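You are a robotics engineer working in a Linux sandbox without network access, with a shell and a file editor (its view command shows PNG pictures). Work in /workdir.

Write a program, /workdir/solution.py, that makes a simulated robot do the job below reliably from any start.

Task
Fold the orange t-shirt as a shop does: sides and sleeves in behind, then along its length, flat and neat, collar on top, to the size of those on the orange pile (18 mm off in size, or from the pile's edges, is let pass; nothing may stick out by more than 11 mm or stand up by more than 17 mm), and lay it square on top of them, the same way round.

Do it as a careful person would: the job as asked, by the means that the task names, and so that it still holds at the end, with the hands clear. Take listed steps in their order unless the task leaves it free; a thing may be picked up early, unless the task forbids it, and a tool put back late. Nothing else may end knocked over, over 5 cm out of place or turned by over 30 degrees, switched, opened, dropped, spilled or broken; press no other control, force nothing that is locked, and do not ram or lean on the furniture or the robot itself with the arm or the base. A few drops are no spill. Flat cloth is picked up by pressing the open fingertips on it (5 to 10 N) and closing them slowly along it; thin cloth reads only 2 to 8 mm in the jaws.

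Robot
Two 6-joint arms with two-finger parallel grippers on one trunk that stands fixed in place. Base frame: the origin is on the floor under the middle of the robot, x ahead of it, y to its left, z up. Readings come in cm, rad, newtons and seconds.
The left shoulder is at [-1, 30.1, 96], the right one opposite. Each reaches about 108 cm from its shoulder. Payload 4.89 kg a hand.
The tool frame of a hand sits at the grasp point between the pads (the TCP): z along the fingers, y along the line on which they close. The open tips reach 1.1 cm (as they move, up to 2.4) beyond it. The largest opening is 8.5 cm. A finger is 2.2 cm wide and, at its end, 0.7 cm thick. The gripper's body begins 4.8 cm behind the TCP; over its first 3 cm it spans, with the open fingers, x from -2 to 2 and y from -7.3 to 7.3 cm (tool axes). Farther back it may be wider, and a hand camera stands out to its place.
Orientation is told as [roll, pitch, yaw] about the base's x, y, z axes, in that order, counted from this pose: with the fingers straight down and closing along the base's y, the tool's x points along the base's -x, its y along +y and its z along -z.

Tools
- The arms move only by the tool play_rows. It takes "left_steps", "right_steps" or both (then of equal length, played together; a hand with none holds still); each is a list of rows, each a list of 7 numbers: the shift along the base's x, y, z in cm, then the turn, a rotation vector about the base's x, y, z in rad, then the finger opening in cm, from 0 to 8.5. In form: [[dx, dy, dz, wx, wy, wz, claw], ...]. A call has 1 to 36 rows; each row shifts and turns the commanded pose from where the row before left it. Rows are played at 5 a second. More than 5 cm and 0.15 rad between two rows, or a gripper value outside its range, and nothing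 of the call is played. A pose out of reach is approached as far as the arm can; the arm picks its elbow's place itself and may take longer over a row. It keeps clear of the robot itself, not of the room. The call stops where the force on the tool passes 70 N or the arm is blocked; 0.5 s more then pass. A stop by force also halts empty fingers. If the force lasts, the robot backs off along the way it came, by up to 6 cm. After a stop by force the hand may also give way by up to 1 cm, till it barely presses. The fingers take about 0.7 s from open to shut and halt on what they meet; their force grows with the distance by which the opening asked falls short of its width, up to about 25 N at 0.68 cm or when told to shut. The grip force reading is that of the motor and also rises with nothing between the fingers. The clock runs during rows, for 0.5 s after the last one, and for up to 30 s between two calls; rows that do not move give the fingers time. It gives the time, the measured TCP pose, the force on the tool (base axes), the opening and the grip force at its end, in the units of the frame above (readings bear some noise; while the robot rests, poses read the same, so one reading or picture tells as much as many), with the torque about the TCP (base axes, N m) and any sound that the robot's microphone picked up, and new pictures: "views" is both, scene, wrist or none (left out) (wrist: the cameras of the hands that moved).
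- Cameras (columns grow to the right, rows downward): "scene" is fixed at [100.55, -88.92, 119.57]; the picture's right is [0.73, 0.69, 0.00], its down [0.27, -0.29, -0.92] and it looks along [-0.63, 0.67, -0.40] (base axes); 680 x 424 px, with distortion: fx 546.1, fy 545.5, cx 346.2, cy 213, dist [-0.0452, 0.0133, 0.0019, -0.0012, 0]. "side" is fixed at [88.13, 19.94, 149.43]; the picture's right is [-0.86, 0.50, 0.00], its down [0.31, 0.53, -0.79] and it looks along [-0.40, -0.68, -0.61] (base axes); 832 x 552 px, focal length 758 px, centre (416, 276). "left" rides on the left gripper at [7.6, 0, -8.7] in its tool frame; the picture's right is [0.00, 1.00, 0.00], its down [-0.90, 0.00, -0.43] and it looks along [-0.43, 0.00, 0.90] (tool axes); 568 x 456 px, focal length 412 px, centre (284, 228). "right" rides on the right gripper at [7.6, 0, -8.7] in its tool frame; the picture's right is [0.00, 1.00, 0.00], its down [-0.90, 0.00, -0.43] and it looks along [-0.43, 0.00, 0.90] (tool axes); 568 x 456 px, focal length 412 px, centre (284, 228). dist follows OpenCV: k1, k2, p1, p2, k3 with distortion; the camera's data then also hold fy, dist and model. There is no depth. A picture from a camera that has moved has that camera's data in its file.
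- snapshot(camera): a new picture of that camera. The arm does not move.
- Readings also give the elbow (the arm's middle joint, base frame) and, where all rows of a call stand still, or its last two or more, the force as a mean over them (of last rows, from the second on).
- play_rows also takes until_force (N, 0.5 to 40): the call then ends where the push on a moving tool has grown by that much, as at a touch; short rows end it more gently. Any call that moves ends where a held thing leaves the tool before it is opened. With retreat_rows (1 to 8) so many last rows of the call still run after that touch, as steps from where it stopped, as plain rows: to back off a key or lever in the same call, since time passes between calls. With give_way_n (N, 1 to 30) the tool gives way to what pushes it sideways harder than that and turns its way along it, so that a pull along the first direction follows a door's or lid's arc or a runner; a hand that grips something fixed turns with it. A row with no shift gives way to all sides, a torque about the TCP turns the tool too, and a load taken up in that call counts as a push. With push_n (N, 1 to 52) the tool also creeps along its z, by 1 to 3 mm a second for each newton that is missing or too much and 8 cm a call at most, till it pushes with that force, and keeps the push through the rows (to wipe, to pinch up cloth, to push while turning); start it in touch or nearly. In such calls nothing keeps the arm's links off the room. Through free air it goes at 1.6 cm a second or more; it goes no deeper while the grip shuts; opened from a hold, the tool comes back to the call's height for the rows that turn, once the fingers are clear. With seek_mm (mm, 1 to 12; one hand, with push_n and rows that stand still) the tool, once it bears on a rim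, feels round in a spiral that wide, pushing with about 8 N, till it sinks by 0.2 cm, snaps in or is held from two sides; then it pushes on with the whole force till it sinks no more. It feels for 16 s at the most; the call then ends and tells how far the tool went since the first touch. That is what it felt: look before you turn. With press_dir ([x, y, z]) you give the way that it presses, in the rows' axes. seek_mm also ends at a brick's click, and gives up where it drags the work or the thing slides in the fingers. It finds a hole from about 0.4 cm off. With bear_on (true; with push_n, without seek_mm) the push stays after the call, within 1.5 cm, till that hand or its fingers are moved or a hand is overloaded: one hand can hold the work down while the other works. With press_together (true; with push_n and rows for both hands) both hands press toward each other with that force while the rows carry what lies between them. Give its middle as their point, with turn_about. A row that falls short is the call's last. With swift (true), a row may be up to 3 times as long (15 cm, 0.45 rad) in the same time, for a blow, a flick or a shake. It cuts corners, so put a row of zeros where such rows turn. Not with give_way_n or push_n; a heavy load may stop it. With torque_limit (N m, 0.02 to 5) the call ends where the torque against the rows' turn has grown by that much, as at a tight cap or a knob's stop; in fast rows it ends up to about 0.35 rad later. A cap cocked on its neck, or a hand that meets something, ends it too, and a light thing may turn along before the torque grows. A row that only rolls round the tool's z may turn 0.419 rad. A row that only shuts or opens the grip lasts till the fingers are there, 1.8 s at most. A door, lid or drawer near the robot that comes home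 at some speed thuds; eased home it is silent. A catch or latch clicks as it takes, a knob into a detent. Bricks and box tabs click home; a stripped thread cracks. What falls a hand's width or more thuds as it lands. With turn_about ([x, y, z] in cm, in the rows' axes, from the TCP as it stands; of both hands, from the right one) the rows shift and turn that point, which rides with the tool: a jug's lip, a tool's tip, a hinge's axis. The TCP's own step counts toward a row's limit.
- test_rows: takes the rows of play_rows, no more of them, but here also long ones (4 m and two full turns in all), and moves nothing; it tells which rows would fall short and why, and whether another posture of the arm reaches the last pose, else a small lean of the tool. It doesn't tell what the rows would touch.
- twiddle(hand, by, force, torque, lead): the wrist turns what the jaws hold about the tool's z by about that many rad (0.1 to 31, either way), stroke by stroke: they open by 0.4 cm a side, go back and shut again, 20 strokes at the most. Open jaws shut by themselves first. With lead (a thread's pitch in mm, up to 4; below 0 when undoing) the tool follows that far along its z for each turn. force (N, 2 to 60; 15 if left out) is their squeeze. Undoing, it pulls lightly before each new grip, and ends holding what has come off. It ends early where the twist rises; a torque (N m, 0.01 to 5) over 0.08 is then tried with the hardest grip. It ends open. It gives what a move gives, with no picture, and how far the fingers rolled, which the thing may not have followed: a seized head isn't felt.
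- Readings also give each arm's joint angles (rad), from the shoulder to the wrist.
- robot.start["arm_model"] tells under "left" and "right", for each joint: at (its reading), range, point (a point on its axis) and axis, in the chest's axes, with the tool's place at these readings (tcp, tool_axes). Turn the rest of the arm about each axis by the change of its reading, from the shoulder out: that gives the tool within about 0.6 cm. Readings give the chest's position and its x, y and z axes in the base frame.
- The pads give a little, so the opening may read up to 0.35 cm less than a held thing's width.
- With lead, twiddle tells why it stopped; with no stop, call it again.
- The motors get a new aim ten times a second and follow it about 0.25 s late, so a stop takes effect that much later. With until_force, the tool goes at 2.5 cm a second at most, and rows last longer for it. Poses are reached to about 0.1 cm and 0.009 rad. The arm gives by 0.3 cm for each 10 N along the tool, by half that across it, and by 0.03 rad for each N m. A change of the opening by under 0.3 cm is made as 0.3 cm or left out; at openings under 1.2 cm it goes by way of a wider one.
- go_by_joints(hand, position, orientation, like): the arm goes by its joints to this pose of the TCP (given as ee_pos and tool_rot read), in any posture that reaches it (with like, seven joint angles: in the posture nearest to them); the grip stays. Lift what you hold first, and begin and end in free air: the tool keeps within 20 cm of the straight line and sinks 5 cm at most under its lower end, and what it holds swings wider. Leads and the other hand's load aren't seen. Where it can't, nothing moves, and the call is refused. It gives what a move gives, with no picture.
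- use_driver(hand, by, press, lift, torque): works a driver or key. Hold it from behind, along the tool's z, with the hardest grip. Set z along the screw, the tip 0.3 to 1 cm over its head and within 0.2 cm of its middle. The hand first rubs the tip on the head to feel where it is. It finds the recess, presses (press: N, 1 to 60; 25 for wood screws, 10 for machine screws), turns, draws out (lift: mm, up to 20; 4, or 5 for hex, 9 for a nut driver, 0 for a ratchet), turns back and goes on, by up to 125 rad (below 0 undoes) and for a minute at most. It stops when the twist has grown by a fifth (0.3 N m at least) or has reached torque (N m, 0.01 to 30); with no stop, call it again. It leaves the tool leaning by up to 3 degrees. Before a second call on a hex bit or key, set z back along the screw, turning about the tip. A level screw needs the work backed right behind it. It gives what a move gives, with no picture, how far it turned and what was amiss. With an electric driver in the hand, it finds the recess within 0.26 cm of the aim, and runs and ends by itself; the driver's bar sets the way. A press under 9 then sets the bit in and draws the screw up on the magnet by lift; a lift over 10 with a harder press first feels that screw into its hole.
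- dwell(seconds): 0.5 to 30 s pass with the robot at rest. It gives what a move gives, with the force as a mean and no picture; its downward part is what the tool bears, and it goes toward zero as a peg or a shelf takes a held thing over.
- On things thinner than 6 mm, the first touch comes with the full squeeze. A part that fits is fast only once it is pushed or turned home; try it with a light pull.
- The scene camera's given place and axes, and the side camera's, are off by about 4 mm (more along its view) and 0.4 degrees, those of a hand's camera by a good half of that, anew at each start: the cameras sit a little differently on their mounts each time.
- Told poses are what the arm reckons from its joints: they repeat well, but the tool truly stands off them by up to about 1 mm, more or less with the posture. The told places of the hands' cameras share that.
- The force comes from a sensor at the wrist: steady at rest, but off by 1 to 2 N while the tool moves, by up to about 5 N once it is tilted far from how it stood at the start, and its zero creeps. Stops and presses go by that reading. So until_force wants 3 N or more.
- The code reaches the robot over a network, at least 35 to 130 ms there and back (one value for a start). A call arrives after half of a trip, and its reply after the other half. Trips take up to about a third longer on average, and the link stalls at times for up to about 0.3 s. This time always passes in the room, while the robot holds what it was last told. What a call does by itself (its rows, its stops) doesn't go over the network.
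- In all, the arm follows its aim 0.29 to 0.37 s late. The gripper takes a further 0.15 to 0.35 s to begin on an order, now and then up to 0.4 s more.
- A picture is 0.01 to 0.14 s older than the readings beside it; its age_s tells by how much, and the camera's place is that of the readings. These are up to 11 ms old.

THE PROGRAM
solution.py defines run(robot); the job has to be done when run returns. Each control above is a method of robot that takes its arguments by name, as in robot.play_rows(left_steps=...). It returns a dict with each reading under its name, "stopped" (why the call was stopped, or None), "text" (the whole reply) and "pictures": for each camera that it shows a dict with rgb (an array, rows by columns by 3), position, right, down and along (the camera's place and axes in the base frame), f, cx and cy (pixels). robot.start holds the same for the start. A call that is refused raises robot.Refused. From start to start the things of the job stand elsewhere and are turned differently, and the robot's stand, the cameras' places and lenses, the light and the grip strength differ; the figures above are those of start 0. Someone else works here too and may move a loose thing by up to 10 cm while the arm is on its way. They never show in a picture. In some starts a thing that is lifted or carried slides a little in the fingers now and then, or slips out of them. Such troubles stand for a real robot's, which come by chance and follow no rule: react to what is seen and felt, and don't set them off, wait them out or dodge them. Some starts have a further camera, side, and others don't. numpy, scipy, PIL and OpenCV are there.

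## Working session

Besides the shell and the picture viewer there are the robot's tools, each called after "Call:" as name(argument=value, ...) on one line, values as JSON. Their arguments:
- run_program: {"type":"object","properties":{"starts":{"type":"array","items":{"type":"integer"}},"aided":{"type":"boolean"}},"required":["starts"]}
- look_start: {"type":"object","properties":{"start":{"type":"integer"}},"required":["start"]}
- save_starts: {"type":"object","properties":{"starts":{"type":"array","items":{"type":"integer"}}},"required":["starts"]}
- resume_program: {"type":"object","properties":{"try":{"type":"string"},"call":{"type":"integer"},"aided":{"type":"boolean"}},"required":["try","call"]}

Start 0 reads:
clock: 0.0
left_ee_pos: [55.97, -3.17, 104.81]
left_tool_rot: [0.0, 0.0, 0.0]
left_contact_force: [0.0, 0.0, 0.0]
left_torque: [0.0, 0.0, 0.0]
left_opening: 8.53
left_grip_force: 0.1
left_joint angles: [0.536, 0.419, 0.0, 1.302, 1.719, 1.571, 0.536]
left_elbow: [20.51, 32.6, 134.79]
right_ee_pos: [37.45, -52.81, 108.46]
right_tool_rot: [0.002, 0.0, 0.004]
right_contact_force: [0.0, 0.0, 0.0]
right_torque: [0.0, 0.0, 0.0]
right_opening: 8.53
right_grip_force: 0.2
right_joint angles: [-0.747, -0.457, 0.0, 2.065, 1.607, 1.571, -0.749]
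right_elbow: [-7.31, -28.79, 134.11]
chest position: [0.02, -0.02, 95.99]
chest axes: [[1.0, 0.0004, 0.0], [-0.0004, 1.0, 0.0], [0.0, 0.0, 1.0]]
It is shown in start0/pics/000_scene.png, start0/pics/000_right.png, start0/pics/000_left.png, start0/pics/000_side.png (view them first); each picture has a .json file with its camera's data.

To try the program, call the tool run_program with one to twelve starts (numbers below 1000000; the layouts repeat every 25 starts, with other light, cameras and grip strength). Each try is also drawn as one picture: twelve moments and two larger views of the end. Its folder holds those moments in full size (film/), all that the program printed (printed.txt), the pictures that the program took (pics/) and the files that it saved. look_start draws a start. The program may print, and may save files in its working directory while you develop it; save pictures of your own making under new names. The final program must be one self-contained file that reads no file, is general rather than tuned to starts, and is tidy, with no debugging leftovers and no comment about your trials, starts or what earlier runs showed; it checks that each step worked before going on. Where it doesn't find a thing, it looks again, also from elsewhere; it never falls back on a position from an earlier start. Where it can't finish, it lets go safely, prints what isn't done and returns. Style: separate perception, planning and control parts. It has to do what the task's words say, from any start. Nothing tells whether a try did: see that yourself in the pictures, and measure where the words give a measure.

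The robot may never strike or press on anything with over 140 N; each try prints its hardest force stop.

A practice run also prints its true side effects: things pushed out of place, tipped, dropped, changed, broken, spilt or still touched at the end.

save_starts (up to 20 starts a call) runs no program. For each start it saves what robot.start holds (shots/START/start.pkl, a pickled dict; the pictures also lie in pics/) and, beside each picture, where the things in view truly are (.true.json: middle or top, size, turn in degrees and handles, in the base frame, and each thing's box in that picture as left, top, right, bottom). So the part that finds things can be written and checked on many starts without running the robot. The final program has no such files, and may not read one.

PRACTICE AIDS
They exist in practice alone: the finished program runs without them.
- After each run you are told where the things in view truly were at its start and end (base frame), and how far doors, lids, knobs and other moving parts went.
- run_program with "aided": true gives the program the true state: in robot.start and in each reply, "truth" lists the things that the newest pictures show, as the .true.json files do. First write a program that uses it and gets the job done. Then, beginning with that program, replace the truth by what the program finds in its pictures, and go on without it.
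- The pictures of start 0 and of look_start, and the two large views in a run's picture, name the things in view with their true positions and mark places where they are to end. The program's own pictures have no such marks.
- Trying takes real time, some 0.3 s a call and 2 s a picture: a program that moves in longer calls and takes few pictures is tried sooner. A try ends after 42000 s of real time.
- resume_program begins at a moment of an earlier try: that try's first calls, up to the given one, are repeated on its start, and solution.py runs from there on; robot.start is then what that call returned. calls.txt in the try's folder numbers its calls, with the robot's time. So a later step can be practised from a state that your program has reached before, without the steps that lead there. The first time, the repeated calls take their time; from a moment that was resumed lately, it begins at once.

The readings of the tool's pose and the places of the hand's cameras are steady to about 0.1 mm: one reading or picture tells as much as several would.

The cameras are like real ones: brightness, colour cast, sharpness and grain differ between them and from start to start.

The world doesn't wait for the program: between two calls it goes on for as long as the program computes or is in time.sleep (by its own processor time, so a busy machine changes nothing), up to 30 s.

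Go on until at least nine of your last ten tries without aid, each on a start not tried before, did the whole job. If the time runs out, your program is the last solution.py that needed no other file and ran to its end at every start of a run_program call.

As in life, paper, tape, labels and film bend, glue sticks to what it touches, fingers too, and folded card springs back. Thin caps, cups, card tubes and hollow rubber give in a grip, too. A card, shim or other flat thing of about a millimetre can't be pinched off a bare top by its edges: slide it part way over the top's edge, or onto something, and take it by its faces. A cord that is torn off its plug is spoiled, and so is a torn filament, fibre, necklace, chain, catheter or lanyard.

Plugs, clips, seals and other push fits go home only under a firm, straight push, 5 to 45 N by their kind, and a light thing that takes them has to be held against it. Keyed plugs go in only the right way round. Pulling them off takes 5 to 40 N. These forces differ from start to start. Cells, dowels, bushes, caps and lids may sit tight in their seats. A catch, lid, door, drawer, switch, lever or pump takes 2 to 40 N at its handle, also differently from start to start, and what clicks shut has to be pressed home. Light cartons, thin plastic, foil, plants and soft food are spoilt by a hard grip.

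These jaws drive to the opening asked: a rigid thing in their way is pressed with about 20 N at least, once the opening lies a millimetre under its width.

```bash
cd /workdir; ls -laR . | head -50; cat start0/pics/*.json; nproc; free -g; python3 -c "import numpy, scipy, cv2, PIL; print(numpy.__version__, scipy.__version__, cv2.__version__, PIL.__version__)"
```

```text
.:
total 16
drwxr-xr-x  4 agent agent 4096 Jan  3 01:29 .
drwxr-xr-x 22 root  root  4096 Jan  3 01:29 ..
drwxr-xr-x  2 agent agent 4096 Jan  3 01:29 pics
drwxr-xr-x  3 agent agent 4096 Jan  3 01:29 start0

./pics:
total 8
drwxr-xr-x 2 agent agent 4096 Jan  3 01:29 .
drwxr-xr-x 4 agent agent 4096 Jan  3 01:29 ..

./start0:
total 12
drwxr-xr-x 3 agent agent 4096 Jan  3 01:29 .
drwxr-xr-x 4 agent agent 4096 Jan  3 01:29 ..
drwxr-xr-x 2 agent agent 4096 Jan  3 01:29 pics

./start0/pics:
total 1504
drwxr-xr-x 2 agent agent   4096 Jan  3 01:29 .
drwxr-xr-x 3 agent agent   4096 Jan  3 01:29 ..
-rw-r--r-- 1 agent agent    194 Jan  1  1970 000_left.json
-rw-r--r-- 1 agent agent 302986 Jan  1  1970 000_left.png
-rw-r--r-- 1 agent agent    194 Jan  1  1970 000_right.json
-rw-r--r-- 1 agent agent 255031 Jan  1  1970 000_right.png
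-rw-r--r-- 1 agent agent    274 Jan  1  1970 000_scene.json
-rw-r--r-- 1 agent agent 411025 Jan  1  1970 000_scene.png
-rw-r--r-- 1 agent agent    194 Jan  1  1970 000_side.json
-rw-r--r-- 1 agent agent 537693 Jan  1  1970 000_side.png
{"position": [48.27, -3.11, 113.57], "right": [-0.001, 1.0, -0.0006], "down": [0.9029, 0.0011, 0.4299], "along": [0.4299, -0.0003, -0.9029], "f": 411.9, "cx": 284.0, "cy": 228.0, "age_s": 0.028}{"position": [29.81, -52.85, 117.05], "right": [-0.0026, 1.0, 0.0004], "down": [0.9028, 0.0021, 0.4301], "along": [0.4301, 0.0014, -0.9028], "f": 411.9, "cx": 284.0, "cy": 228.0, "age_s": 0.041}{"position": [100.55, -88.92, 119.57], "right": [0.7256, 0.6881, 0.0], "down": [0.273, -0.2879, -0.9179], "along": [-0.6316, 0.666, -0.3968], "f": 546.1, "cx": 346.2, "cy": 213.0, "fy": 545.5, "dist": [-0.0452, 0.0133, 0.0019, -0.0012, 0], "model": "radial", "age_s": 0.035}{"position": [88.13, 19.94, 149.43], "right": [-0.8637, 0.504, 0.0], "down": [0.3096, 0.5305, -0.7891], "along": [-0.3977, -0.6816, -0.6142], "f": 758.3, "cx": 416.0, "cy": 276.0, "age_s": 0.03}2
               total        used        free      shared  buff/cache   available
Mem:               3           0           3           0           0           3
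Swap:              0           0           0
2.3.5 1.16.1 4.12.0 12.3.0
```

View /workdir/start0/pics/000_scene.png

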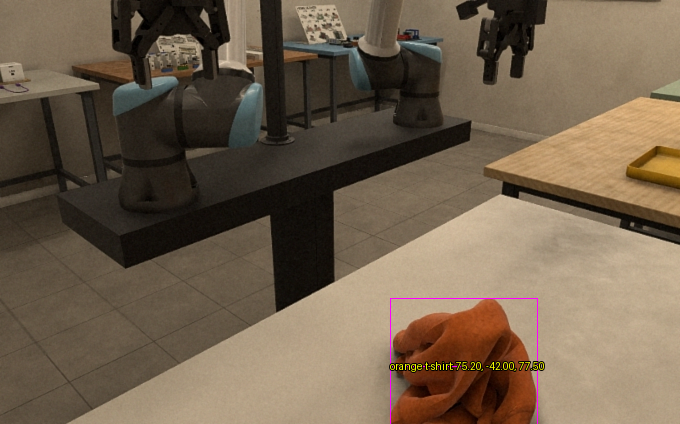

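View /workdir/start0/pics/000_side.png

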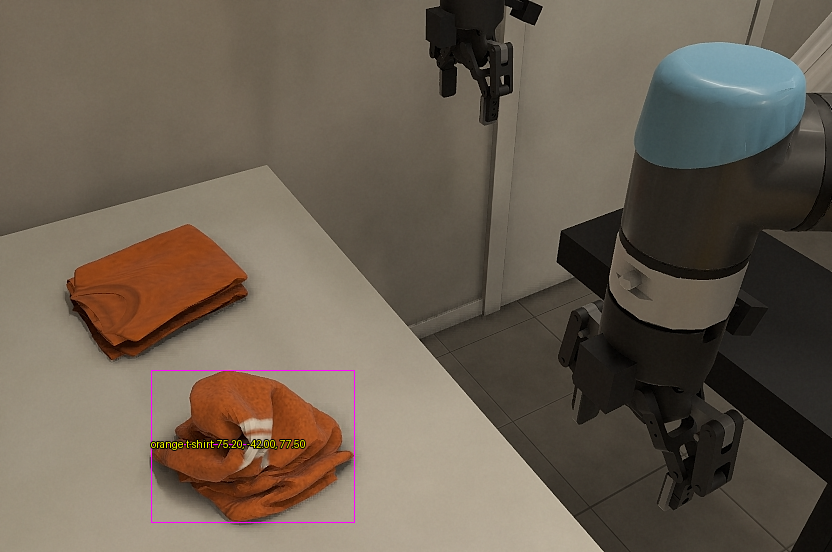

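View /workdir/start0/pics/000_left.png

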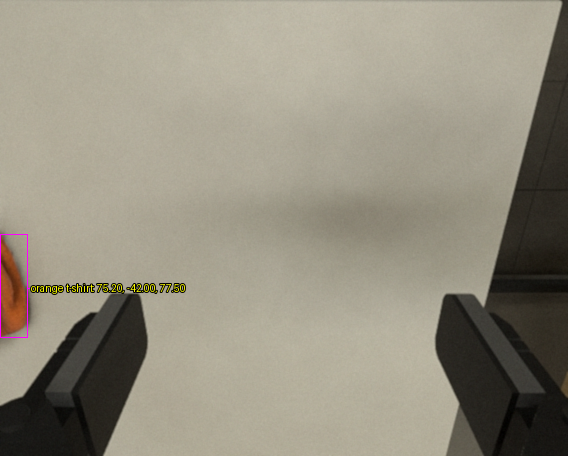

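View /workdir/start0/pics/000_right.png

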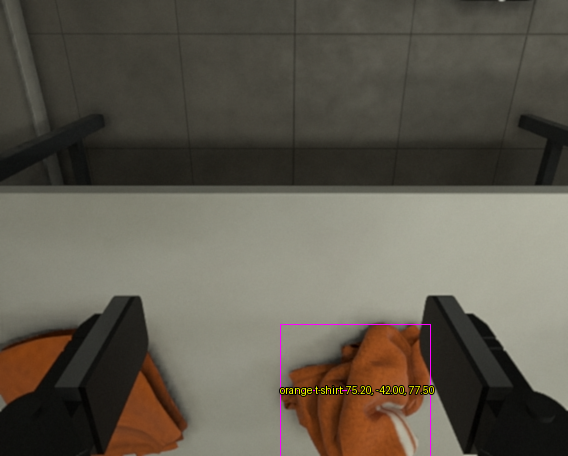

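Call:
save_starts(starts=[0,1,2,3,4,5,6,7,8,9,10,11,12])

```text
shots/0: start.pkl, pics/000_scene.true.json, pics/000_right.true.json, pics/000_left.true.json, pics/000_side.true.json
shots/1: start.pkl, pics/000_scene.true.json, pics/000_right.true.json, pics/000_left.true.json, pics/000_side.true.json
shots/2: start.pkl, pics/000_scene.true.json, pics/000_right.true.json, pics/000_left.true.json, pics/000_side.true.json
shots/3: start.pkl, pics/000_scene.true.json, pics/000_right.true.json, pics/000_left.true.json, pics/000_side.true.json
shots/4: start.pkl, pics/000_scene.true.json, pics/000_right.true.json, pics/000_left.true.json, pics/000_side.true.json
shots/5: start.pkl, pics/000_scene.true.json, pics/000_right.true.json, pics/000_left.true.json, pics/000_side.true.json
shots/6: start.pkl, pics/000_scene.true.json, pics/000_right.true.json, pics/000_left.true.json, pics/000_side.true.json
shots/7: start.pkl, pics/000_scene.true.json, pics/000_right.true.json, pics/000_left.true.json, pics/000_side.true.json
shots/8: start.pkl, pics/000_scene.true.json, pics/000_right.true.json, pics/000_left.true.json, pics/000_side.true.json
shots/9: start.pkl, pics/000_scene.true.json, pics/000_right.true.json, pics/000_left.true.json, pics/000_side.true.json
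shots/10: start.pkl, pics/000_scene.true.json, pics/000_right.true.json, pics/000_left.true.json, pics/000_side.true.json
shots/11: start.pkl, pics/000_scene.true.json, pics/000_right.true.json, pics/000_left.true.json, pics/000_side.true.json
shots/12: start.pkl, pics/000_scene.true.json, pics/000_right.true.json, pics/000_left.true.json, pics/000_side.true.json
```

Call:
look_start(start=1)

```text
clock: 0.0
left_ee_pos: [57.59, 23.93, 110.98]
left_tool_rot: [-0.001, -0.002, 0.0]
left_contact_force: [0.0, 0.0, 0.0]
left_torque: [0.0, 0.0, 0.0]
left_opening: 8.51
left_grip_force: 0.0
left_joint angles: [0.089, 0.091, 0.0, 1.56, 1.653, 1.571, 0.089]
left_elbow: [9.81, 41.01, 138.29]
right_ee_pos: [65.82, -21.26, 100.66]
right_tool_rot: [0.0, 0.0, 0.0]
right_contact_force: [0.0, 0.0, 0.0]
right_torque: [0.0, 0.0, 0.0]
right_opening: 8.51
right_grip_force: 0.1
right_joint angles: [0.12, 0.342, 0.0, 1.517, 1.861, 1.571, 0.12]
right_elbow: [20.1, -39.6, 136.01]
chest position: [-0.02, 0.01, 96.0]
chest axes: [[1.0, 0.0, 0.0], [0.0, 1.0, 0.0], [0.0, 0.0, 1.0]]
pictures: runs/002_start1/pics/000_scene.png, runs/002_start1/pics/000_right.png, runs/002_start1/pics/000_left.png, runs/002_start1/pics/000_side.png
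```

```bash
cd /workdir; ls shots/0/pics; cat shots/0/pics/*.true.json; echo; cat shots/1/pics/*.true.json; python3 -c "
import pickle
d=pickle.load(open('shots/0/start.pkl','rb'))
for k,v in d.items():
    if k=='pictures':
        for c,p in v.items(): print(c,{a:(b.shape if hasattr(b,'shape') and b.ndim>1 else b) for a,b in p.items()})
    else: print(k,v)
"; pip list 2>/dev/null
```

```text
000_left.json
000_left.png
000_left.true.json
000_right.json
000_right.png
000_right.true.json
000_scene.json
000_scene.png
000_scene.true.json
000_side.json
000_side.png
000_side.true.json
{"time_s": 0.0, "things": [{"name": "orange t-shirt", "centre": [75.2, -42.0, 77.5], "corners": [[64.1, -35.6, 74.4], [72.7, -52.1, 74.6], [85.7, -48.0, 74.7], [78.8, -33.4, 75.0]], "top_z": 86.8, "own_corners": [[67.1, -41.8, 74.2], [74.6, -39.8, 74.1], [77.1, -51.8, 74.1], [68.9, -34.9, 74.3]], "lies_open": 0.17, "neck": [84.6, -47.0, 74.2], "box": [0, 234, 27, 337]}]}{"time_s": 0.0, "things": [{"name": "orange t-shirt", "centre": [75.2, -42.0, 77.5], "corners": [[64.1, -35.6, 74.4], [72.7, -52.1, 74.6], [85.7, -48.0, 74.7], [78.8, -33.4, 75.0]], "top_z": 86.8, "own_corners": [[67.1, -41.8, 74.2], [74.6, -39.8, 74.1], [77.1, -51.8, 74.1], [68.9, -34.9, 74.3]], "lies_open": 0.17, "neck": [84.6, -47.0, 74.2], "box": [280, 324, 430, 456]}]}{"time_s": 0.0, "things": [{"name": "orange t-shirt", "centre": [75.2, -42.0, 77.5], "corners": [[64.1, -35.6, 74.4], [72.7, -52.1, 74.6], [85.7, -48.0, 74.7], [78.8, -33.4, 75.0]], "top_z": 86.8, "own_corners": [[67.1, -41.8, 74.2], [74.6, -39.8, 74.1], [77.1, -51.8, 74.1], [68.9, -34.9, 74.3]], "lies_open": 0.17, "neck": [84.6, -47.0, 74.2], "box": [390, 298, 537, 432]}]}{"time_s": 0.0, "things": [{"name": "orange t-shirt", "centre": [75.2, -42.0, 77.5], "corners":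 [[64.1, -35.6, 74.4], [72.7, -52.1, 74.6], [85.7, -48.0, 74.7], [78.8, -33.4, 75.0]], "top_z": 86.8, "own_corners": [[67.1, -41.8, 74.2], [74.6, -39.8, 74.1], [77.1, -51.8, 74.1], [68.9, -34.9, 74.3]], "lies_open": 0.17, "neck": [84.6, -47.0, 74.2], "box": [151, 370, 354, 522]}]}
{"time_s": 0.0, "things": [{"name": "orange t-shirt", "centre": [61.3, 6.3, 77.5], "corners": [[53.4, 16.3, 74.4], [58.6, -4.7, 74.3], [68.8, -3.2, 74.7], [66.4, 14.0, 75.2]], "top_z": 86.8, "own_corners": [[53.9, 9.4, 74.2], [61.6, 8.5, 74.1], [59.4, -3.6, 74.1], [58.1, 15.2, 74.3]], "lies_open": 0.17, "neck": [68.2, -1.8, 74.2], "box": [17, 43, 222, 226]}, {"name": "folded orange t-shirt", "centre": [59.0, -34.4, 77.1], "size": [21.5, 24.4, 2.1], "yaw": -112.0, "tilt": 0, "foot_top_z": [76.1, 78.1]}, {"name": "folded orange t-shirt", "centre": [60.0, -34.1, 75.0], "size": [21.5, 24.4, 2.1], "yaw": -115.0, "tilt": 0, "foot_top_z": [73.8, 76.2]}]}{"time_s": 0.0, "things": [{"name": "orange t-shirt", "centre": [61.3, 6.3, 77.5], "corners": [[53.4, 16.3, 74.4], [58.6, -4.7, 74.3], [68.8, -3.2, 74.7], [66.4, 14.0, 75.2]], "top_z": 86.8, "own_corners": [[53.9, 9.4, 74.2], [61.6, 8.5, 74.1], [59.4, -3.6, 74.1], [58.1, 15.2, 74.3]], "lies_open": 0.17, "neck": [68.2, -1.8, 74.2], "box": [490, 0, 568, 190]}, {"name": "folded orange t-shirt", "centre": [59.0, -34.4, 77.1], "size": [21.5, 24.4, 2.1], "yaw": -112.0, "tilt": 0, "foot_top_z": [76.1, 78.1], "box": [0, 0, 262, 219]}, {"name": "folded orange t-shirt", "centre": [60.0, -34.1, 75.0], "size": [21.5, 24.4, 2.1], "yaw": -115.0, "tilt": 0, "foot_top_z": [73.8, 76.2], "box": [182, 0, 273, 219]}]}{"time_s": 0.0, "things": [{"name": "orange t-shirt", "centre": [61.3, 6.3, 77.5], "corners": [[53.4, 16.3, 74.4], [58.6, -4.7, 74.3], [68.8, -3.2, 74.7], [66.4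, 14.0, 75.2]], "top_z": 86.8, "own_corners": [[53.9, 9.4, 74.2], [61.6, 8.5, 74.1], [59.4, -3.6, 74.1], [58.1, 15.2, 74.3]], "lies_open": 0.17, "neck": [68.2, -1.8, 74.2], "box": [193, 276, 324, 411]}, {"name": "folded orange t-shirt", "centre": [59.0, -34.4, 77.1], "size": [21.5, 24.4, 2.1], "yaw": -112.0, "tilt": 0, "foot_top_z": [76.1, 78.1], "box": [296, 249, 434, 293]}, {"name": "folded orange t-shirt", "centre": [60.0, -34.1, 75.0], "size": [21.5, 24.4, 2.1], "yaw": -115.0, "tilt": 0, "foot_top_z": [73.8, 76.2], "box": [294, 274, 430, 304]}]}{"time_s": 0.0, "things": [{"name": "orange t-shirt", "centre": [61.3, 6.3, 77.5], "corners": [[53.4, 16.3, 74.4], [58.6, -4.7, 74.3], [68.8, -3.2, 74.7], [66.4, 14.0, 75.2]], "top_z": 86.8, "own_corners": [[53.9, 9.4, 74.2], [61.6, 8.5, 74.1], [59.4, -3.6, 74.1], [58.1, 15.2, 74.3]], "lies_open": 0.17, "neck": [68.2, -1.8, 74.2], "box": [450, 355, 584, 552]}, {"name": "folded orange t-shirt", "centre": [59.0, -34.4, 77.1], "size": [21.5, 24.4, 2.1], "yaw": -112.0, "tilt": 0, "foot_top_z": [76.1, 78.1]}, {"name": "folded orange t-shirt", "centre": [60.0, -34.1, 75.0], "size": [21.5, 24.4, 2.1], "yaw": -115.0, "tilt": 0, "foot_top_z": [73.8, 76.2]}]}stopped None
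text clock: 0.0
left_ee_pos: [55.97, -3.17, 104.81]
left_tool_rot: [0.0, 0.0, 0.0]
left_contact_force: [0.0, 0.0, 0.0]
left_torque: [0.0, 0.0, 0.0]
left_opening: 8.53
left_grip_force: 0.1
left_joint angles: [0.536, 0.419, 0.0, 1.302, 1.719, 1.571, 0.536]
left_elbow: [20.51, 32.6, 134.79]
right_ee_pos: [37.45, -52.81, 108.46]
right_tool_rot: [0.002, 0.0, 0.004]
right_contact_force: [0.0, 0.0, 0.0]
right_torque: [0.0, 0.0, 0.0]
right_opening: 8.53
right_grip_force: 0.2
right_joint angles: [-0.747, -0.457, 0.0, 2.065, 1.607, 1.571, -0.749]
right_elbow: [-7.31, -28.79, 134.11]
chest position: [0.02, -0.02, 95.99]
chest axes: [[1.0, 0.0004, 0.0], [-0.0004, 1.0, 0.0], [0.0, 0.0, 1.0]]
clock 0.0
left_ee_pos [55.97, -3.17, 104.81]
left_tool_rot [0.0, 0.0, 0.0]
left_contact_force [0.0, 0.0, 0.0]
left_torque [0.0, 0.0, 0.0]
left_opening 8.53
left_grip_force 0.1
left_joint angles [0.536, 0.419, 0.0, 1.302, 1.719, 1.571, 0.536]
left_elbow [20.51, 32.6, 134.79]
right_ee_pos [37.45, -52.81, 108.46]
right_tool_rot [0.002, 0.0, 0.004]
right_contact_force [0.0, 0.0, 0.0]
right_torque [0.0, 0.0, 0.0]
right_opening 8.53
right_grip_force 0.2
right_joint angles [-0.747, -0.457, 0.0, 2.065, 1.607, 1.571, -0.749]
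right_elbow [-7.31, -28.79, 134.11]
chest position [0.02, -0.02, 95.99]
chest axes [[1.0, 0.0004, 0.0], [-0.0004, 1.0, 0.0], [0.0, 0.0, 1.0]]
scene {'position': array([100.55, -88.92, 119.57]), 'right': array([0.7256, 0.6881, 0.    ]), 'down': array([ 0.273 , -0.2879, -0.9179]), 'along': array([-0.6316,  0.666 , -0.3968]), 'f': 546.1, 'cx': 346.2, 'cy': 213.0, 'fy': 545.5, 'dist': array([-0.0452,  0.0133,  0.0019, -0.0012,  0.    ]), 'model': 'radial', 'age_s': 0.035, 'rgb': (424, 680, 3)}
right {'position': array([ 29.81, -52.85, 117.05]), 'right': array([-2.6e-03,  1.0e+00,  4.0e-04]), 'down': array([0.9028, 0.0021, 0.4301]), 'along': array([ 0.4301,  0.0014, -0.9028]), 'f': 411.9, 'cx': 284.0, 'cy': 228.0, 'age_s': 0.041, 'rgb': (456, 568, 3)}
left {'position': array([ 48.27,  -3.11, 113.57]), 'right': array([-1.e-03,  1.e+00, -6.e-04]), 'down': array([0.9029, 0.0011, 0.4299]), 'along': array([ 4.299e-01, -3.000e-04, -9.029e-01]), 'f': 411.9, 'cx': 284.0, 'cy': 228.0, 'age_s': 0.028, 'rgb': (456, 568, 3)}
side {'position': array([ 88.13,  19.94, 149.43]), 'right': array([-0.8637,  0.504 ,  0.    ]), 'down': array([ 0.3096,  0.5305, -0.7891]), 'along': array([-0.3977, -0.6816, -0.6142]), 'f': 758.3, 'cx': 416.0, 'cy': 276.0, 'age_s': 0.03, 'rgb': (552, 832, 3)}
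arm_model {'left': {'at': [0.53494, 0.41818, 0.0, 1.30149, 1.7195, 1.5708, 0.53547], 'range': [[-2.96706, 2.96706], [-1.65806, 1.95477], [0.0, 0.0], [0.03491, 2.86234], [-1.15192, 4.76475], [-2.96706, 2.96706], [-3.05433, 3.05433]], 'point': [[6.0, 42.0, 0.0], [-1.04, 30.13, 0.0], [-1.04, 30.13, 0.0], [20.49, 32.6, 38.84], [53.84, 12.83, 33.03], [47.36, 1.91, 33.03], [55.97, -3.19, 23.03]], 'axis': [[0.0, 0.0, -1.0], [0.5098, 0.8603, 0.0], [0.0, 0.0, 0.0], [0.5098, 0.8603, 0.0], [-0.5098, -0.8603, 0.0], [0.8603, -0.5098, 0.0], [0.0, 0.0, 1.0]], 'slides': [False, False, False, False, False, False, False], 'tcp': [55.97, -3.19, 8.83], 'tool_axes': [[-1.0, -0.0005, 0.0], [-0.0005, 1.0, 0.0], [0.0, 0.0, -1.0]]}, 'right': {'at': [-0.747, -0.45675, 0.0, 2.06525, 1.60815, 1.56992, -0.74944], 'range': [[-2.96706, 2.96706], [-1.65806, 1.95477], [0.0, 0.0], [0.03491, 2.86234], [-1.15192, 4.76475], [-2.96706, 2.96706], [-3.05433, 3.05433]], 'point': [[6.0, -42.0, 0.0], [15.38, -31.87, 0.0], [15.38, -31.87, 0.0], [-7.27, -28.75, 38.14], [21.47, -55.37, 36.66], [30.1, -46.05, 36.66], [37.44, -52.83, 26.66]], 'axis': [[0.0, 0.0, 1.0], [0.6794, 0.7337, 0.0], [0.0, 0.0, 0.0], [0.6794, 0.7337, 0.0], [-0.6794, -0.7337, 0.0], [-0.7337, 0.6794, 0.0005], [0.0002, 0.0009, -1.0]], 'slides': [False, False, False, False, False, False, False], 'tcp': [37.44, -52.82, 12.45], 'tool_axes': [[-1.0, -0.0024, -0.0002], [-0.0024, 1.0, 0.0009], [0.0002, 0.0009, -1.0]]}}
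```

Call:
save_starts(starts=[13,14,15,16,17,18,19,20,21,22,23,24])

```text
shots/13: start.pkl, pics/000_scene.true.json, pics/000_right.true.json, pics/000_left.true.json, pics/000_side.true.json
shots/14: start.pkl, pics/000_scene.true.json, pics/000_right.true.json, pics/000_left.true.json, pics/000_side.true.json
shots/15: start.pkl, pics/000_scene.true.json, pics/000_right.true.json, pics/000_left.true.json, pics/000_side.true.json
shots/16: start.pkl, pics/000_scene.true.json, pics/000_right.true.json, pics/000_left.true.json, pics/000_side.true.json
shots/17: start.pkl, pics/000_scene.true.json, pics/000_right.true.json, pics/000_left.true.json, pics/000_side.true.json
shots/18: start.pkl, pics/000_scene.true.json, pics/000_right.true.json, pics/000_left.true.json, pics/000_side.true.json
shots/19: start.pkl, pics/000_scene.true.json, pics/000_right.true.json, pics/000_left.true.json, pics/000_side.true.json
shots/20: start.pkl, pics/000_scene.true.json, pics/000_right.true.json, pics/000_left.true.json, pics/000_side.true.json
shots/21: start.pkl, pics/000_scene.true.json, pics/000_right.true.json, pics/000_left.true.json, pics/000_side.true.json
shots/22: start.pkl, pics/000_scene.true.json, pics/000_right.true.json, pics/000_left.true.json, pics/000_side.true.json
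shots/23: start.pkl, pics/000_scene.true.json, pics/000_right.true.json, pics/000_left.true.json, pics/000_side.true.json
shots/24: start.pkl, pics/000_scene.true.json, pics/000_right.true.json, pics/000_left.true.json, pics/000_side.true.json
```

View /workdir/view/starts0.jpg

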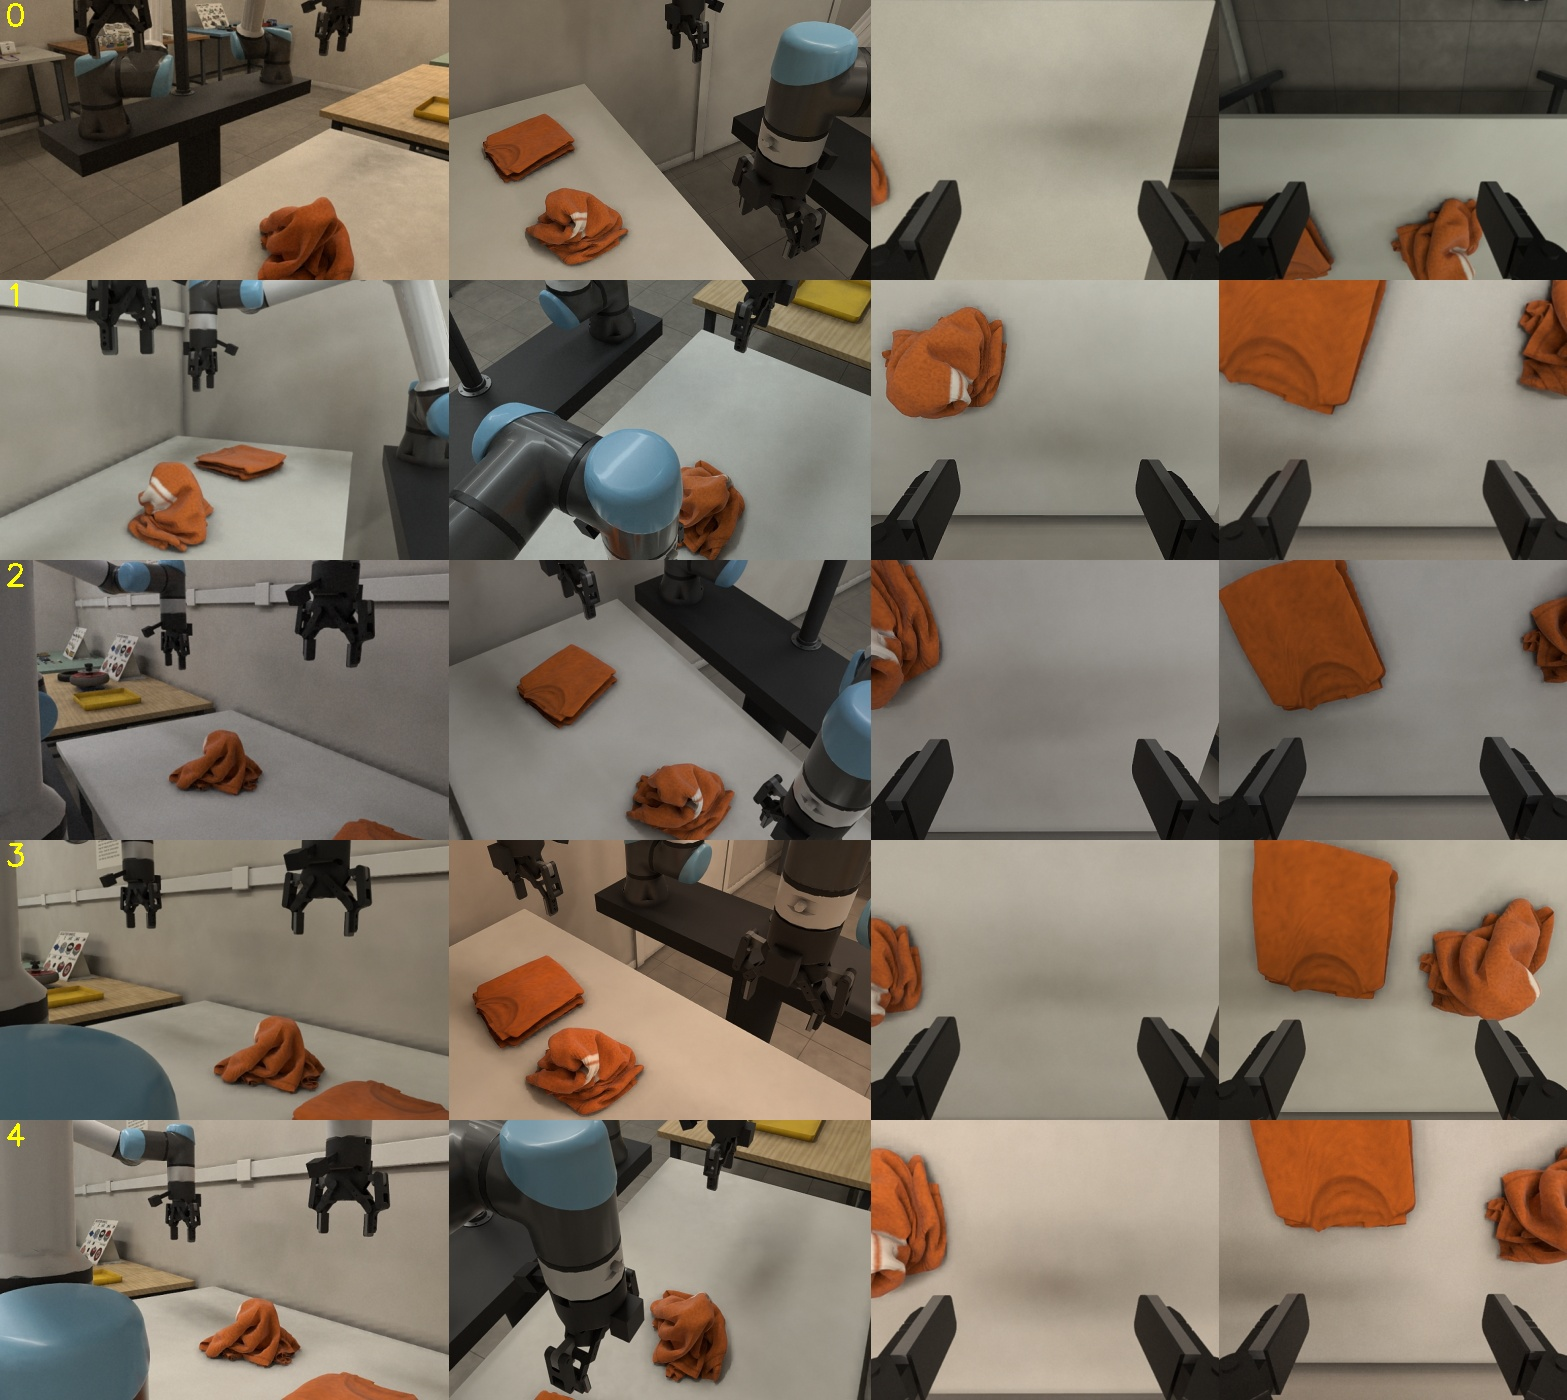

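View /workdir/view/starts1.jpg

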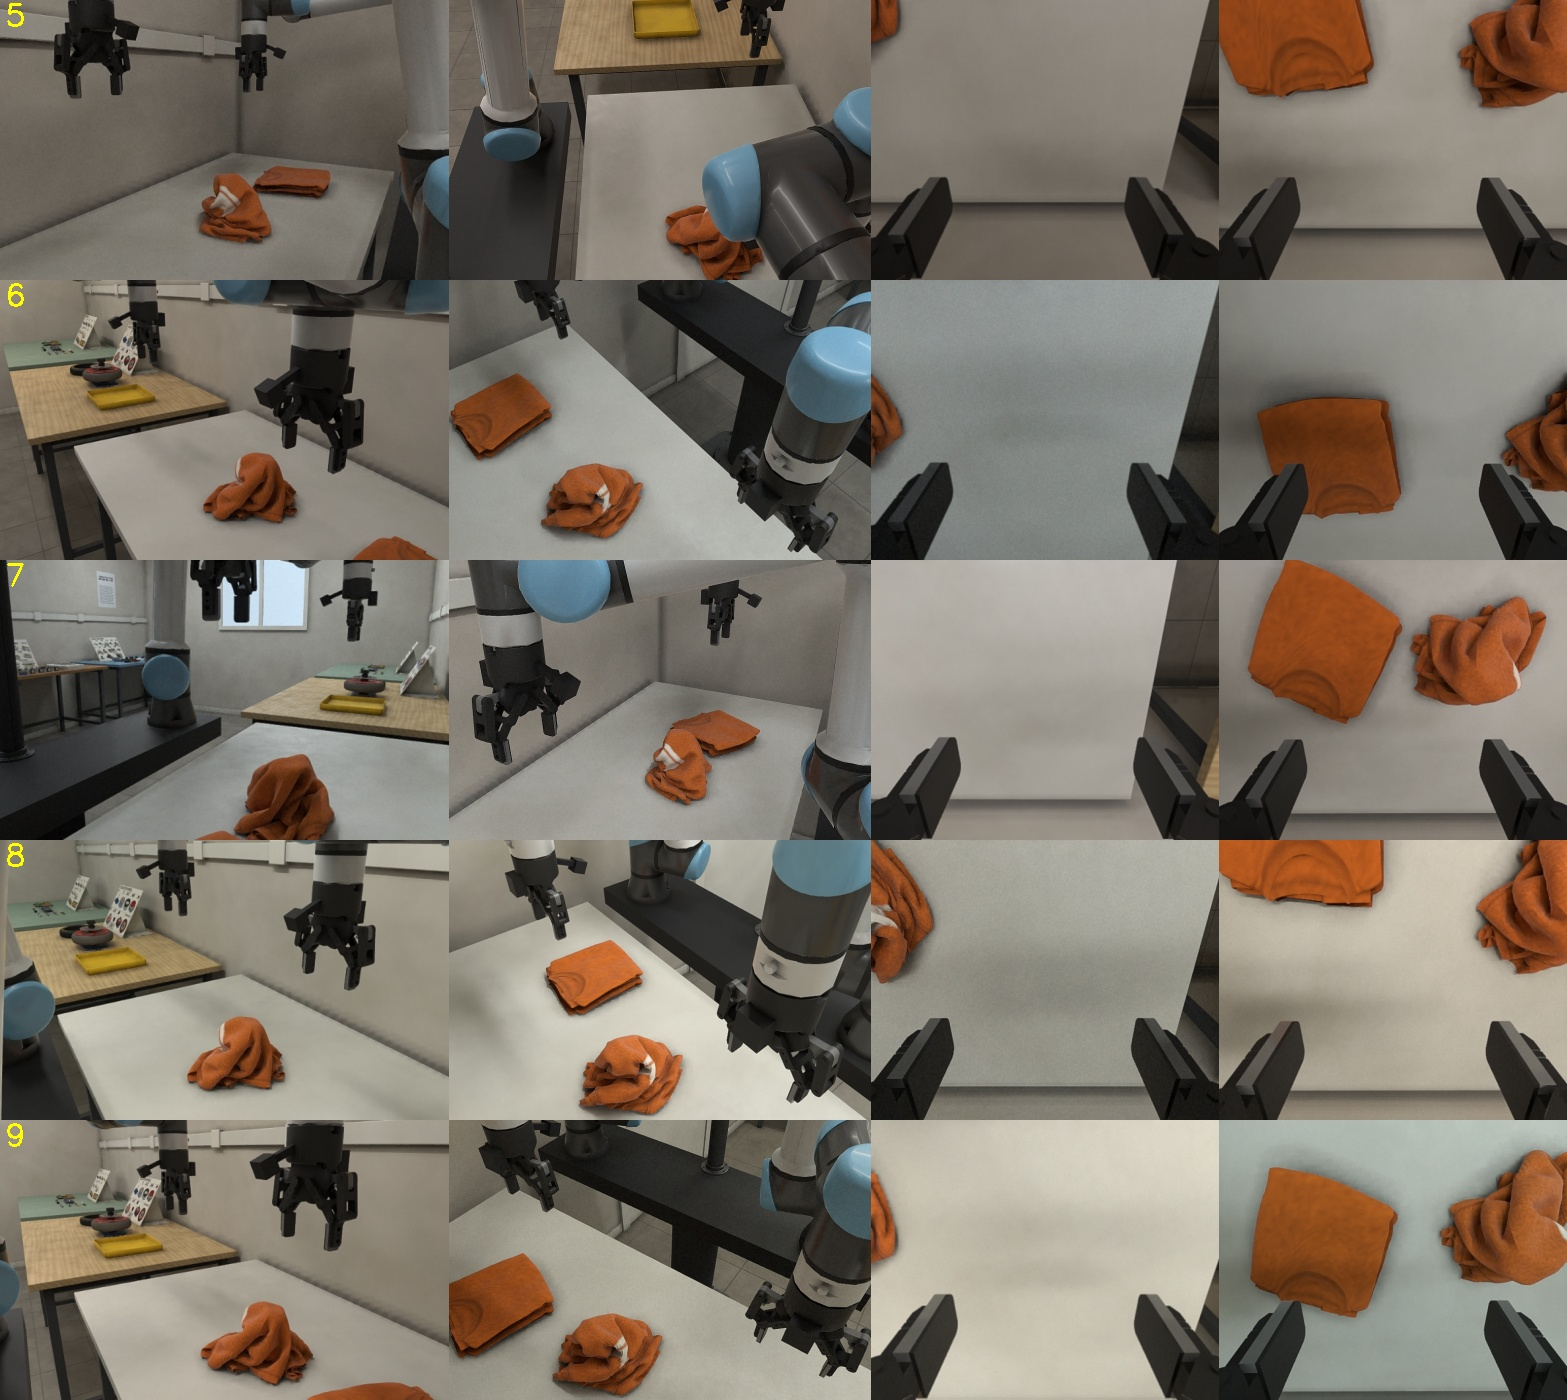

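View /workdir/view/starts2.jpg

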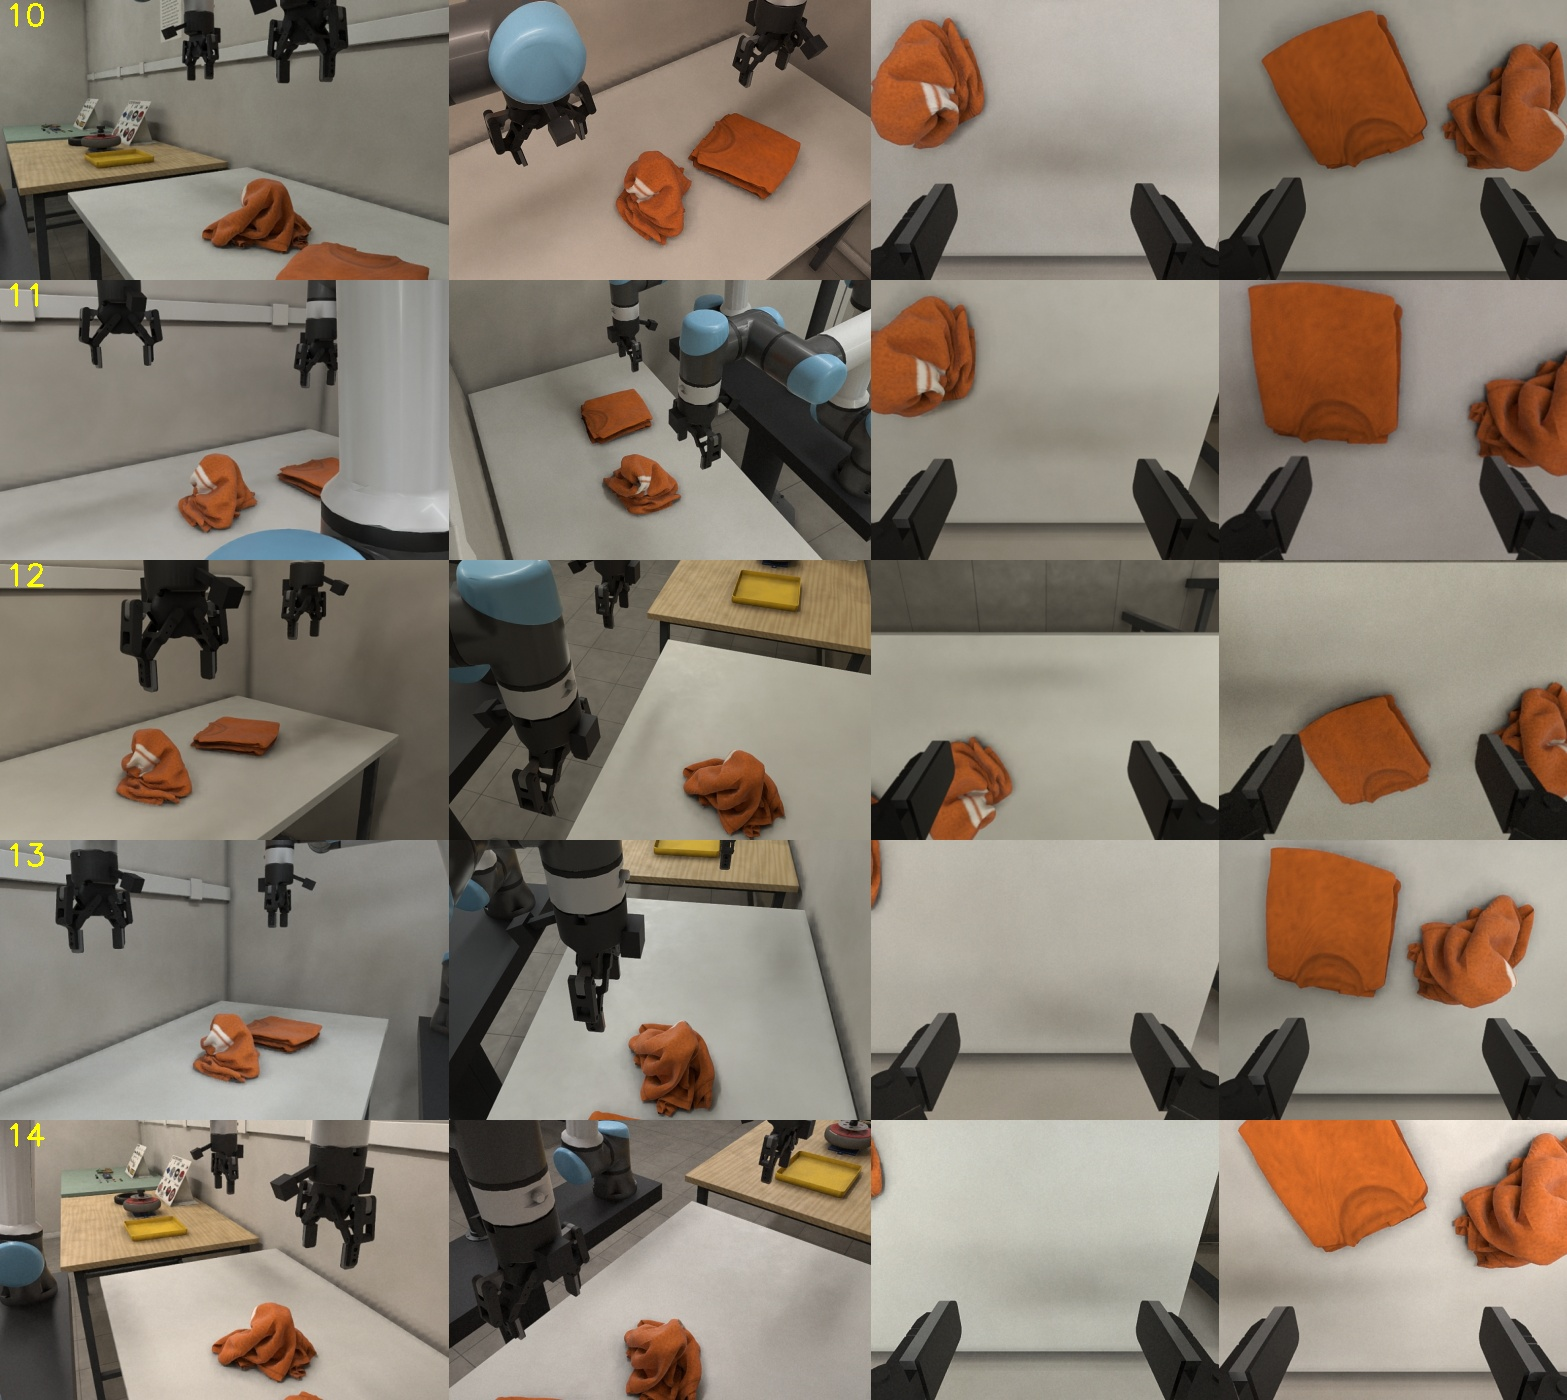

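```bash
cd /workdir; mkdir -p dev; cat > dev/lib0.py <<'E'
import time, pickle, json
import numpy as np, cv2
from scipy.spatial.transform import Rotation as Rot
R0=np.diag([-1.,1,-1])
def rpy(r=0,p=0,y=0): return Rot.from_euler('xyz',[r,p,y])
class H:
    def __init__(s,robot):
        s.r=robot; s.last=robot.start; s.grip={h:min(8.5,s.last[h+'_opening']) for h in('left','right')}; s.n=0; s.t0=time.time()
        for h in s.grip:
            if s.last[h+'_grip_force']>5: s.grip[h]=0
    def pos(s,h): return np.array(s.last[h+'_ee_pos'],float)
    def rot(s,h): return Rot.from_euler('xyz',s.last[h+'_tool_rot'])
    def log(s,tag,res):
        s.last={**s.last,**res}
        L=s.last
        print(f"[{time.time()-s.t0:6.0f}s] {tag} clk {L['clock']} stop={res.get('stopped')}",*[f"{h[0]} {L[h+'_ee_pos']} {L[h+'_tool_rot']} F{L[h+'_contact_force']} o{L[h+'_opening']} g{L[h+'_grip_force']}" for h in('left','right')],flush=True)
        if res.get('pictures'):
            if 'truth' in res: print('   truth',res['truth'])
    def play(s,tag='',**k):
        res=s.r.play_rows(**k); s.log(tag,res); return res
    def go(s,left=None,right=None,speed=4.5,wspeed=.14,tag='go',**k):
        tg={h:t for h,t in(('left',left),('right',right)) if t is not None}
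        n=1; d={}
        for h,t in tg.items():
            p=s.pos(h) if t[0] is None else np.array(t[0],float)
            R=s.rot(h) if len(t)<2 or t[1] is None else t[1]
            if len(t)>2: s.grip[h]=t[2]
            dp=p-s.pos(h); dw=(R*s.rot(h).inv()).as_rotvec(); d[h]=(dp,dw)
            n=max(n,int(np.ceil(np.linalg.norm(dp)/speed)),int(np.ceil(np.linalg.norm(dw)/wspeed)))
        rows={h+'_steps':[[*map(float,dp/n),*map(float,dw/n),s.grip[h]]]*n for h,(dp,dw) in d.items()}
        for i in range(0,n,36):
            res=s.play(tag,**{a:b[i:i+36] for a,b in rows.items()},**k)
            if res['stopped']: break
        return res
    def snap(s,*cams):
        out={}
        for c in cams:
            res=s.r.snapshot(camera=c); out[c]=res['pictures'][c]
        if 'truth' in res: print('   truth',res['truth'])
        print(f"[{time.time()-s.t0:6.0f}s] snap",cams)
        return out
E
cat > dev/e1.py <<'E'
def run(robot):
    h=H(robot)
    print(robot.start.keys())
    sh=[t for t in robot.start['truth'] if t['name']=='orange t-shirt'][0]
    c=np.array(sh['centre'])
    h.go(left=([65,30,135],rpy(0,.445,0)),right=([65,-30,135],rpy(0,.445,0)))
    h.snap('left','right')
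    h.go(left=([c[0],c[1]+1,100],rpy()),right=([60,-45,120],rpy(0,0,0)))
    h.snap('left')
    r=h.go(left=([c[0],c[1]+1,83],rpy()),speed=2)
    print(r['text'])
    h.go(left=(None,None,0))
    h.snap('side')
    h.go(left=([c[0]-5,c[1]+5,135],rpy()),speed=3)
    h.snap('side','scene','right')
E
cat dev/lib0.py dev/e1.py > solution.py
```

```text
(no output)
```

Call:
run_program(starts=[3], aided=true)

```text
start 3: the program ran to its end; ended at 18 s after 12 calls; force stops 0; side effects: kd tee is still touched; picture: runs/004_start3/film.png
truly, at the start (base frame, cm): orange t-shirt middle [63.6, -10.3, 77.5], its own corners (two of the hem, then the upper outer ends) [[55.7, -8.3, 74.2], [63.6, -8.0, 74.1], [63.2, -20.3, 74.1], [59.1, -1.9, 74.3]], the middle of its top edge [71.6, -17.2, 74.2], 17% lying open; folded orange t-shirt middle [57.2, -37.0, 77.1], turned -99.0 degrees; folded orange t-shirt middle [58.2, -37.4, 75.0], turned -101.0 degrees
truly, at the end (base frame, cm): orange t-shirt middle [59.3, -5.5, 113.7], its own corners (two of the hem, then the upper outer ends) [[56.7, -9.6, 101.2], [56.2, -3.3, 111.9], [64.3, -9.3, 103.4], [53.3, -1.0, 97.9]], the middle of its top edge [69.3, -9.9, 107.9], 13% lying open; folded orange t-shirt middle [57.2, -37.0, 77.1], turned -99.0 degrees
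6.2]}]
[     5s] snap ('left',)
[    18s] go clk 10.1 stop=None l [63.62, -9.36, 82.99] [-0.003, 0.003, 0.003] F[-0.4, 0.2, 0.3] o8.5 g0.1 r [60.04, -44.99, 120.02] [-0.001, 0.004, -0.002] F[-0.1, 0.2, 0.3] o8.5 g0.0
clock: 10.1
left_ee_pos: [63.62, -9.36, 82.99]
left_tool_rot: [-0.003, 0.003, 0.003]
left_contact_force: [-0.4, 0.2, 0.3]
left_torque: [0.0, -0.04, -0.02]
left_opening: 8.5
left_grip_force: 0.1
left_joint angles: [0.552, 0.82, 0.0, 1.222, 2.04, 1.567, 0.555]
left_elbow: [32.12, 25.1, 125.0]
right_ee_pos: [60.04, -44.99, 120.02]
right_tool_rot: [-0.001, 0.004, -0.002]
right_contact_force: [-0.1, 0.2, 0.3]
right_torque: [-0.05, -0.03, -0.02]
right_opening: 8.5
right_grip_force: 0.0
right_joint angles: [-0.304, 0.089, 0.0, 1.33, 1.417, 1.573, -0.304]
right_elbow: [9.81, -42.51, 138.29]
left joints allow a turn about the tool's z of: [3.491, -2.443]
chest position: [-0.0, -0.0, 95.98]
chest axes: [[1.0, 0.0, 0.0], [0.0, 1.0, 0.0], [0.0, 0.0, 1.0]]
[    49s] go clk 13.0 stop=None l [63.62, -9.36, 83.01] [0.002, 0.0, 0.0] F[-0.2, -0.1, 0.4] o0.74 g34.1 r [60.04, -44.99, 120.02] [-0.001, 0.004, -0.002] F[-0.6, 0.2, 0.0] o8.5 g0.0
   truth [{'name': 'orange t-shirt', 'centre': [63.6, -9.8, 77.0], 'corners': [[54.2, -1.4, 74.3], [62.7, -21.3, 74.4], [72.9, -17.9, 74.8], [69.0, -2.5, 75.0]], 'top_z': 84.6, 'own_corners': [[55.7, -8.3, 74.2], [63.5, -7.9, 74.1], [63.3, -20.1, 74.1], [59.0, -1.9, 74.3]], 'lies_open': 0.17, 'neck': [71.9, -16.8, 74.2]}, {'name': 'folded orange t-shirt', 'centre': [58.2, -37.4, 75.0], 'size': [21.5, 24.4, 2.1], 'yaw': -101.0, 'tilt': 0, 'foot_top_z': [73.8, 76.2]}, {'name': 'folded orange t-shirt', 'centre': [57.2, -37.0, 77.1], 'size': [21.5, 24.4, 2.1], 'yaw': -99.0, 'tilt': 0, 'foot_top_z': [76.1, 78.1]}]
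[    52s] snap ('side',)
[    98s] go clk 17.1 stop=None l [59.23, -5.7, 127.22] [-0.005, -0.002, 0.0] F[0.1, 0.1, -0.7] o0.74 g33.6 r [60.05, -45.01, 120.01] [-0.001, 0.004, -0.002] F[0.1, 0.3, -0.1] o8.5 g0.0
   truth [{'name': 'orange t-shirt', 'centre': [59.3, -5.6, 113.7], 'corners': [[49.0, -5.4, 105.1], [49.7, -11.2, 111.2], [69.2, -9.8, 107.8], [63.1, 2.4, 102.2]], 'top_z': 128.8, 'own_corners': [[56.7, -9.7, 101.2], [56.2, -3.4, 111.9], [64.2, -9.3, 103.4], [53.0, -1.1, 97.9]], 'lies_open': 0.13, 'neck': [69.2, -9.8, 107.8]}, {'name': 'folded orange t-shirt', 'centre': [57.2, -37.0, 77.1], 'size': [21.5, 24.4, 2.1], 'yaw': -99.0, 'tilt': 0, 'foot_top_z': [76.1, 78.1]}]
[   104s] snap ('side', 'scene', 'right')
```

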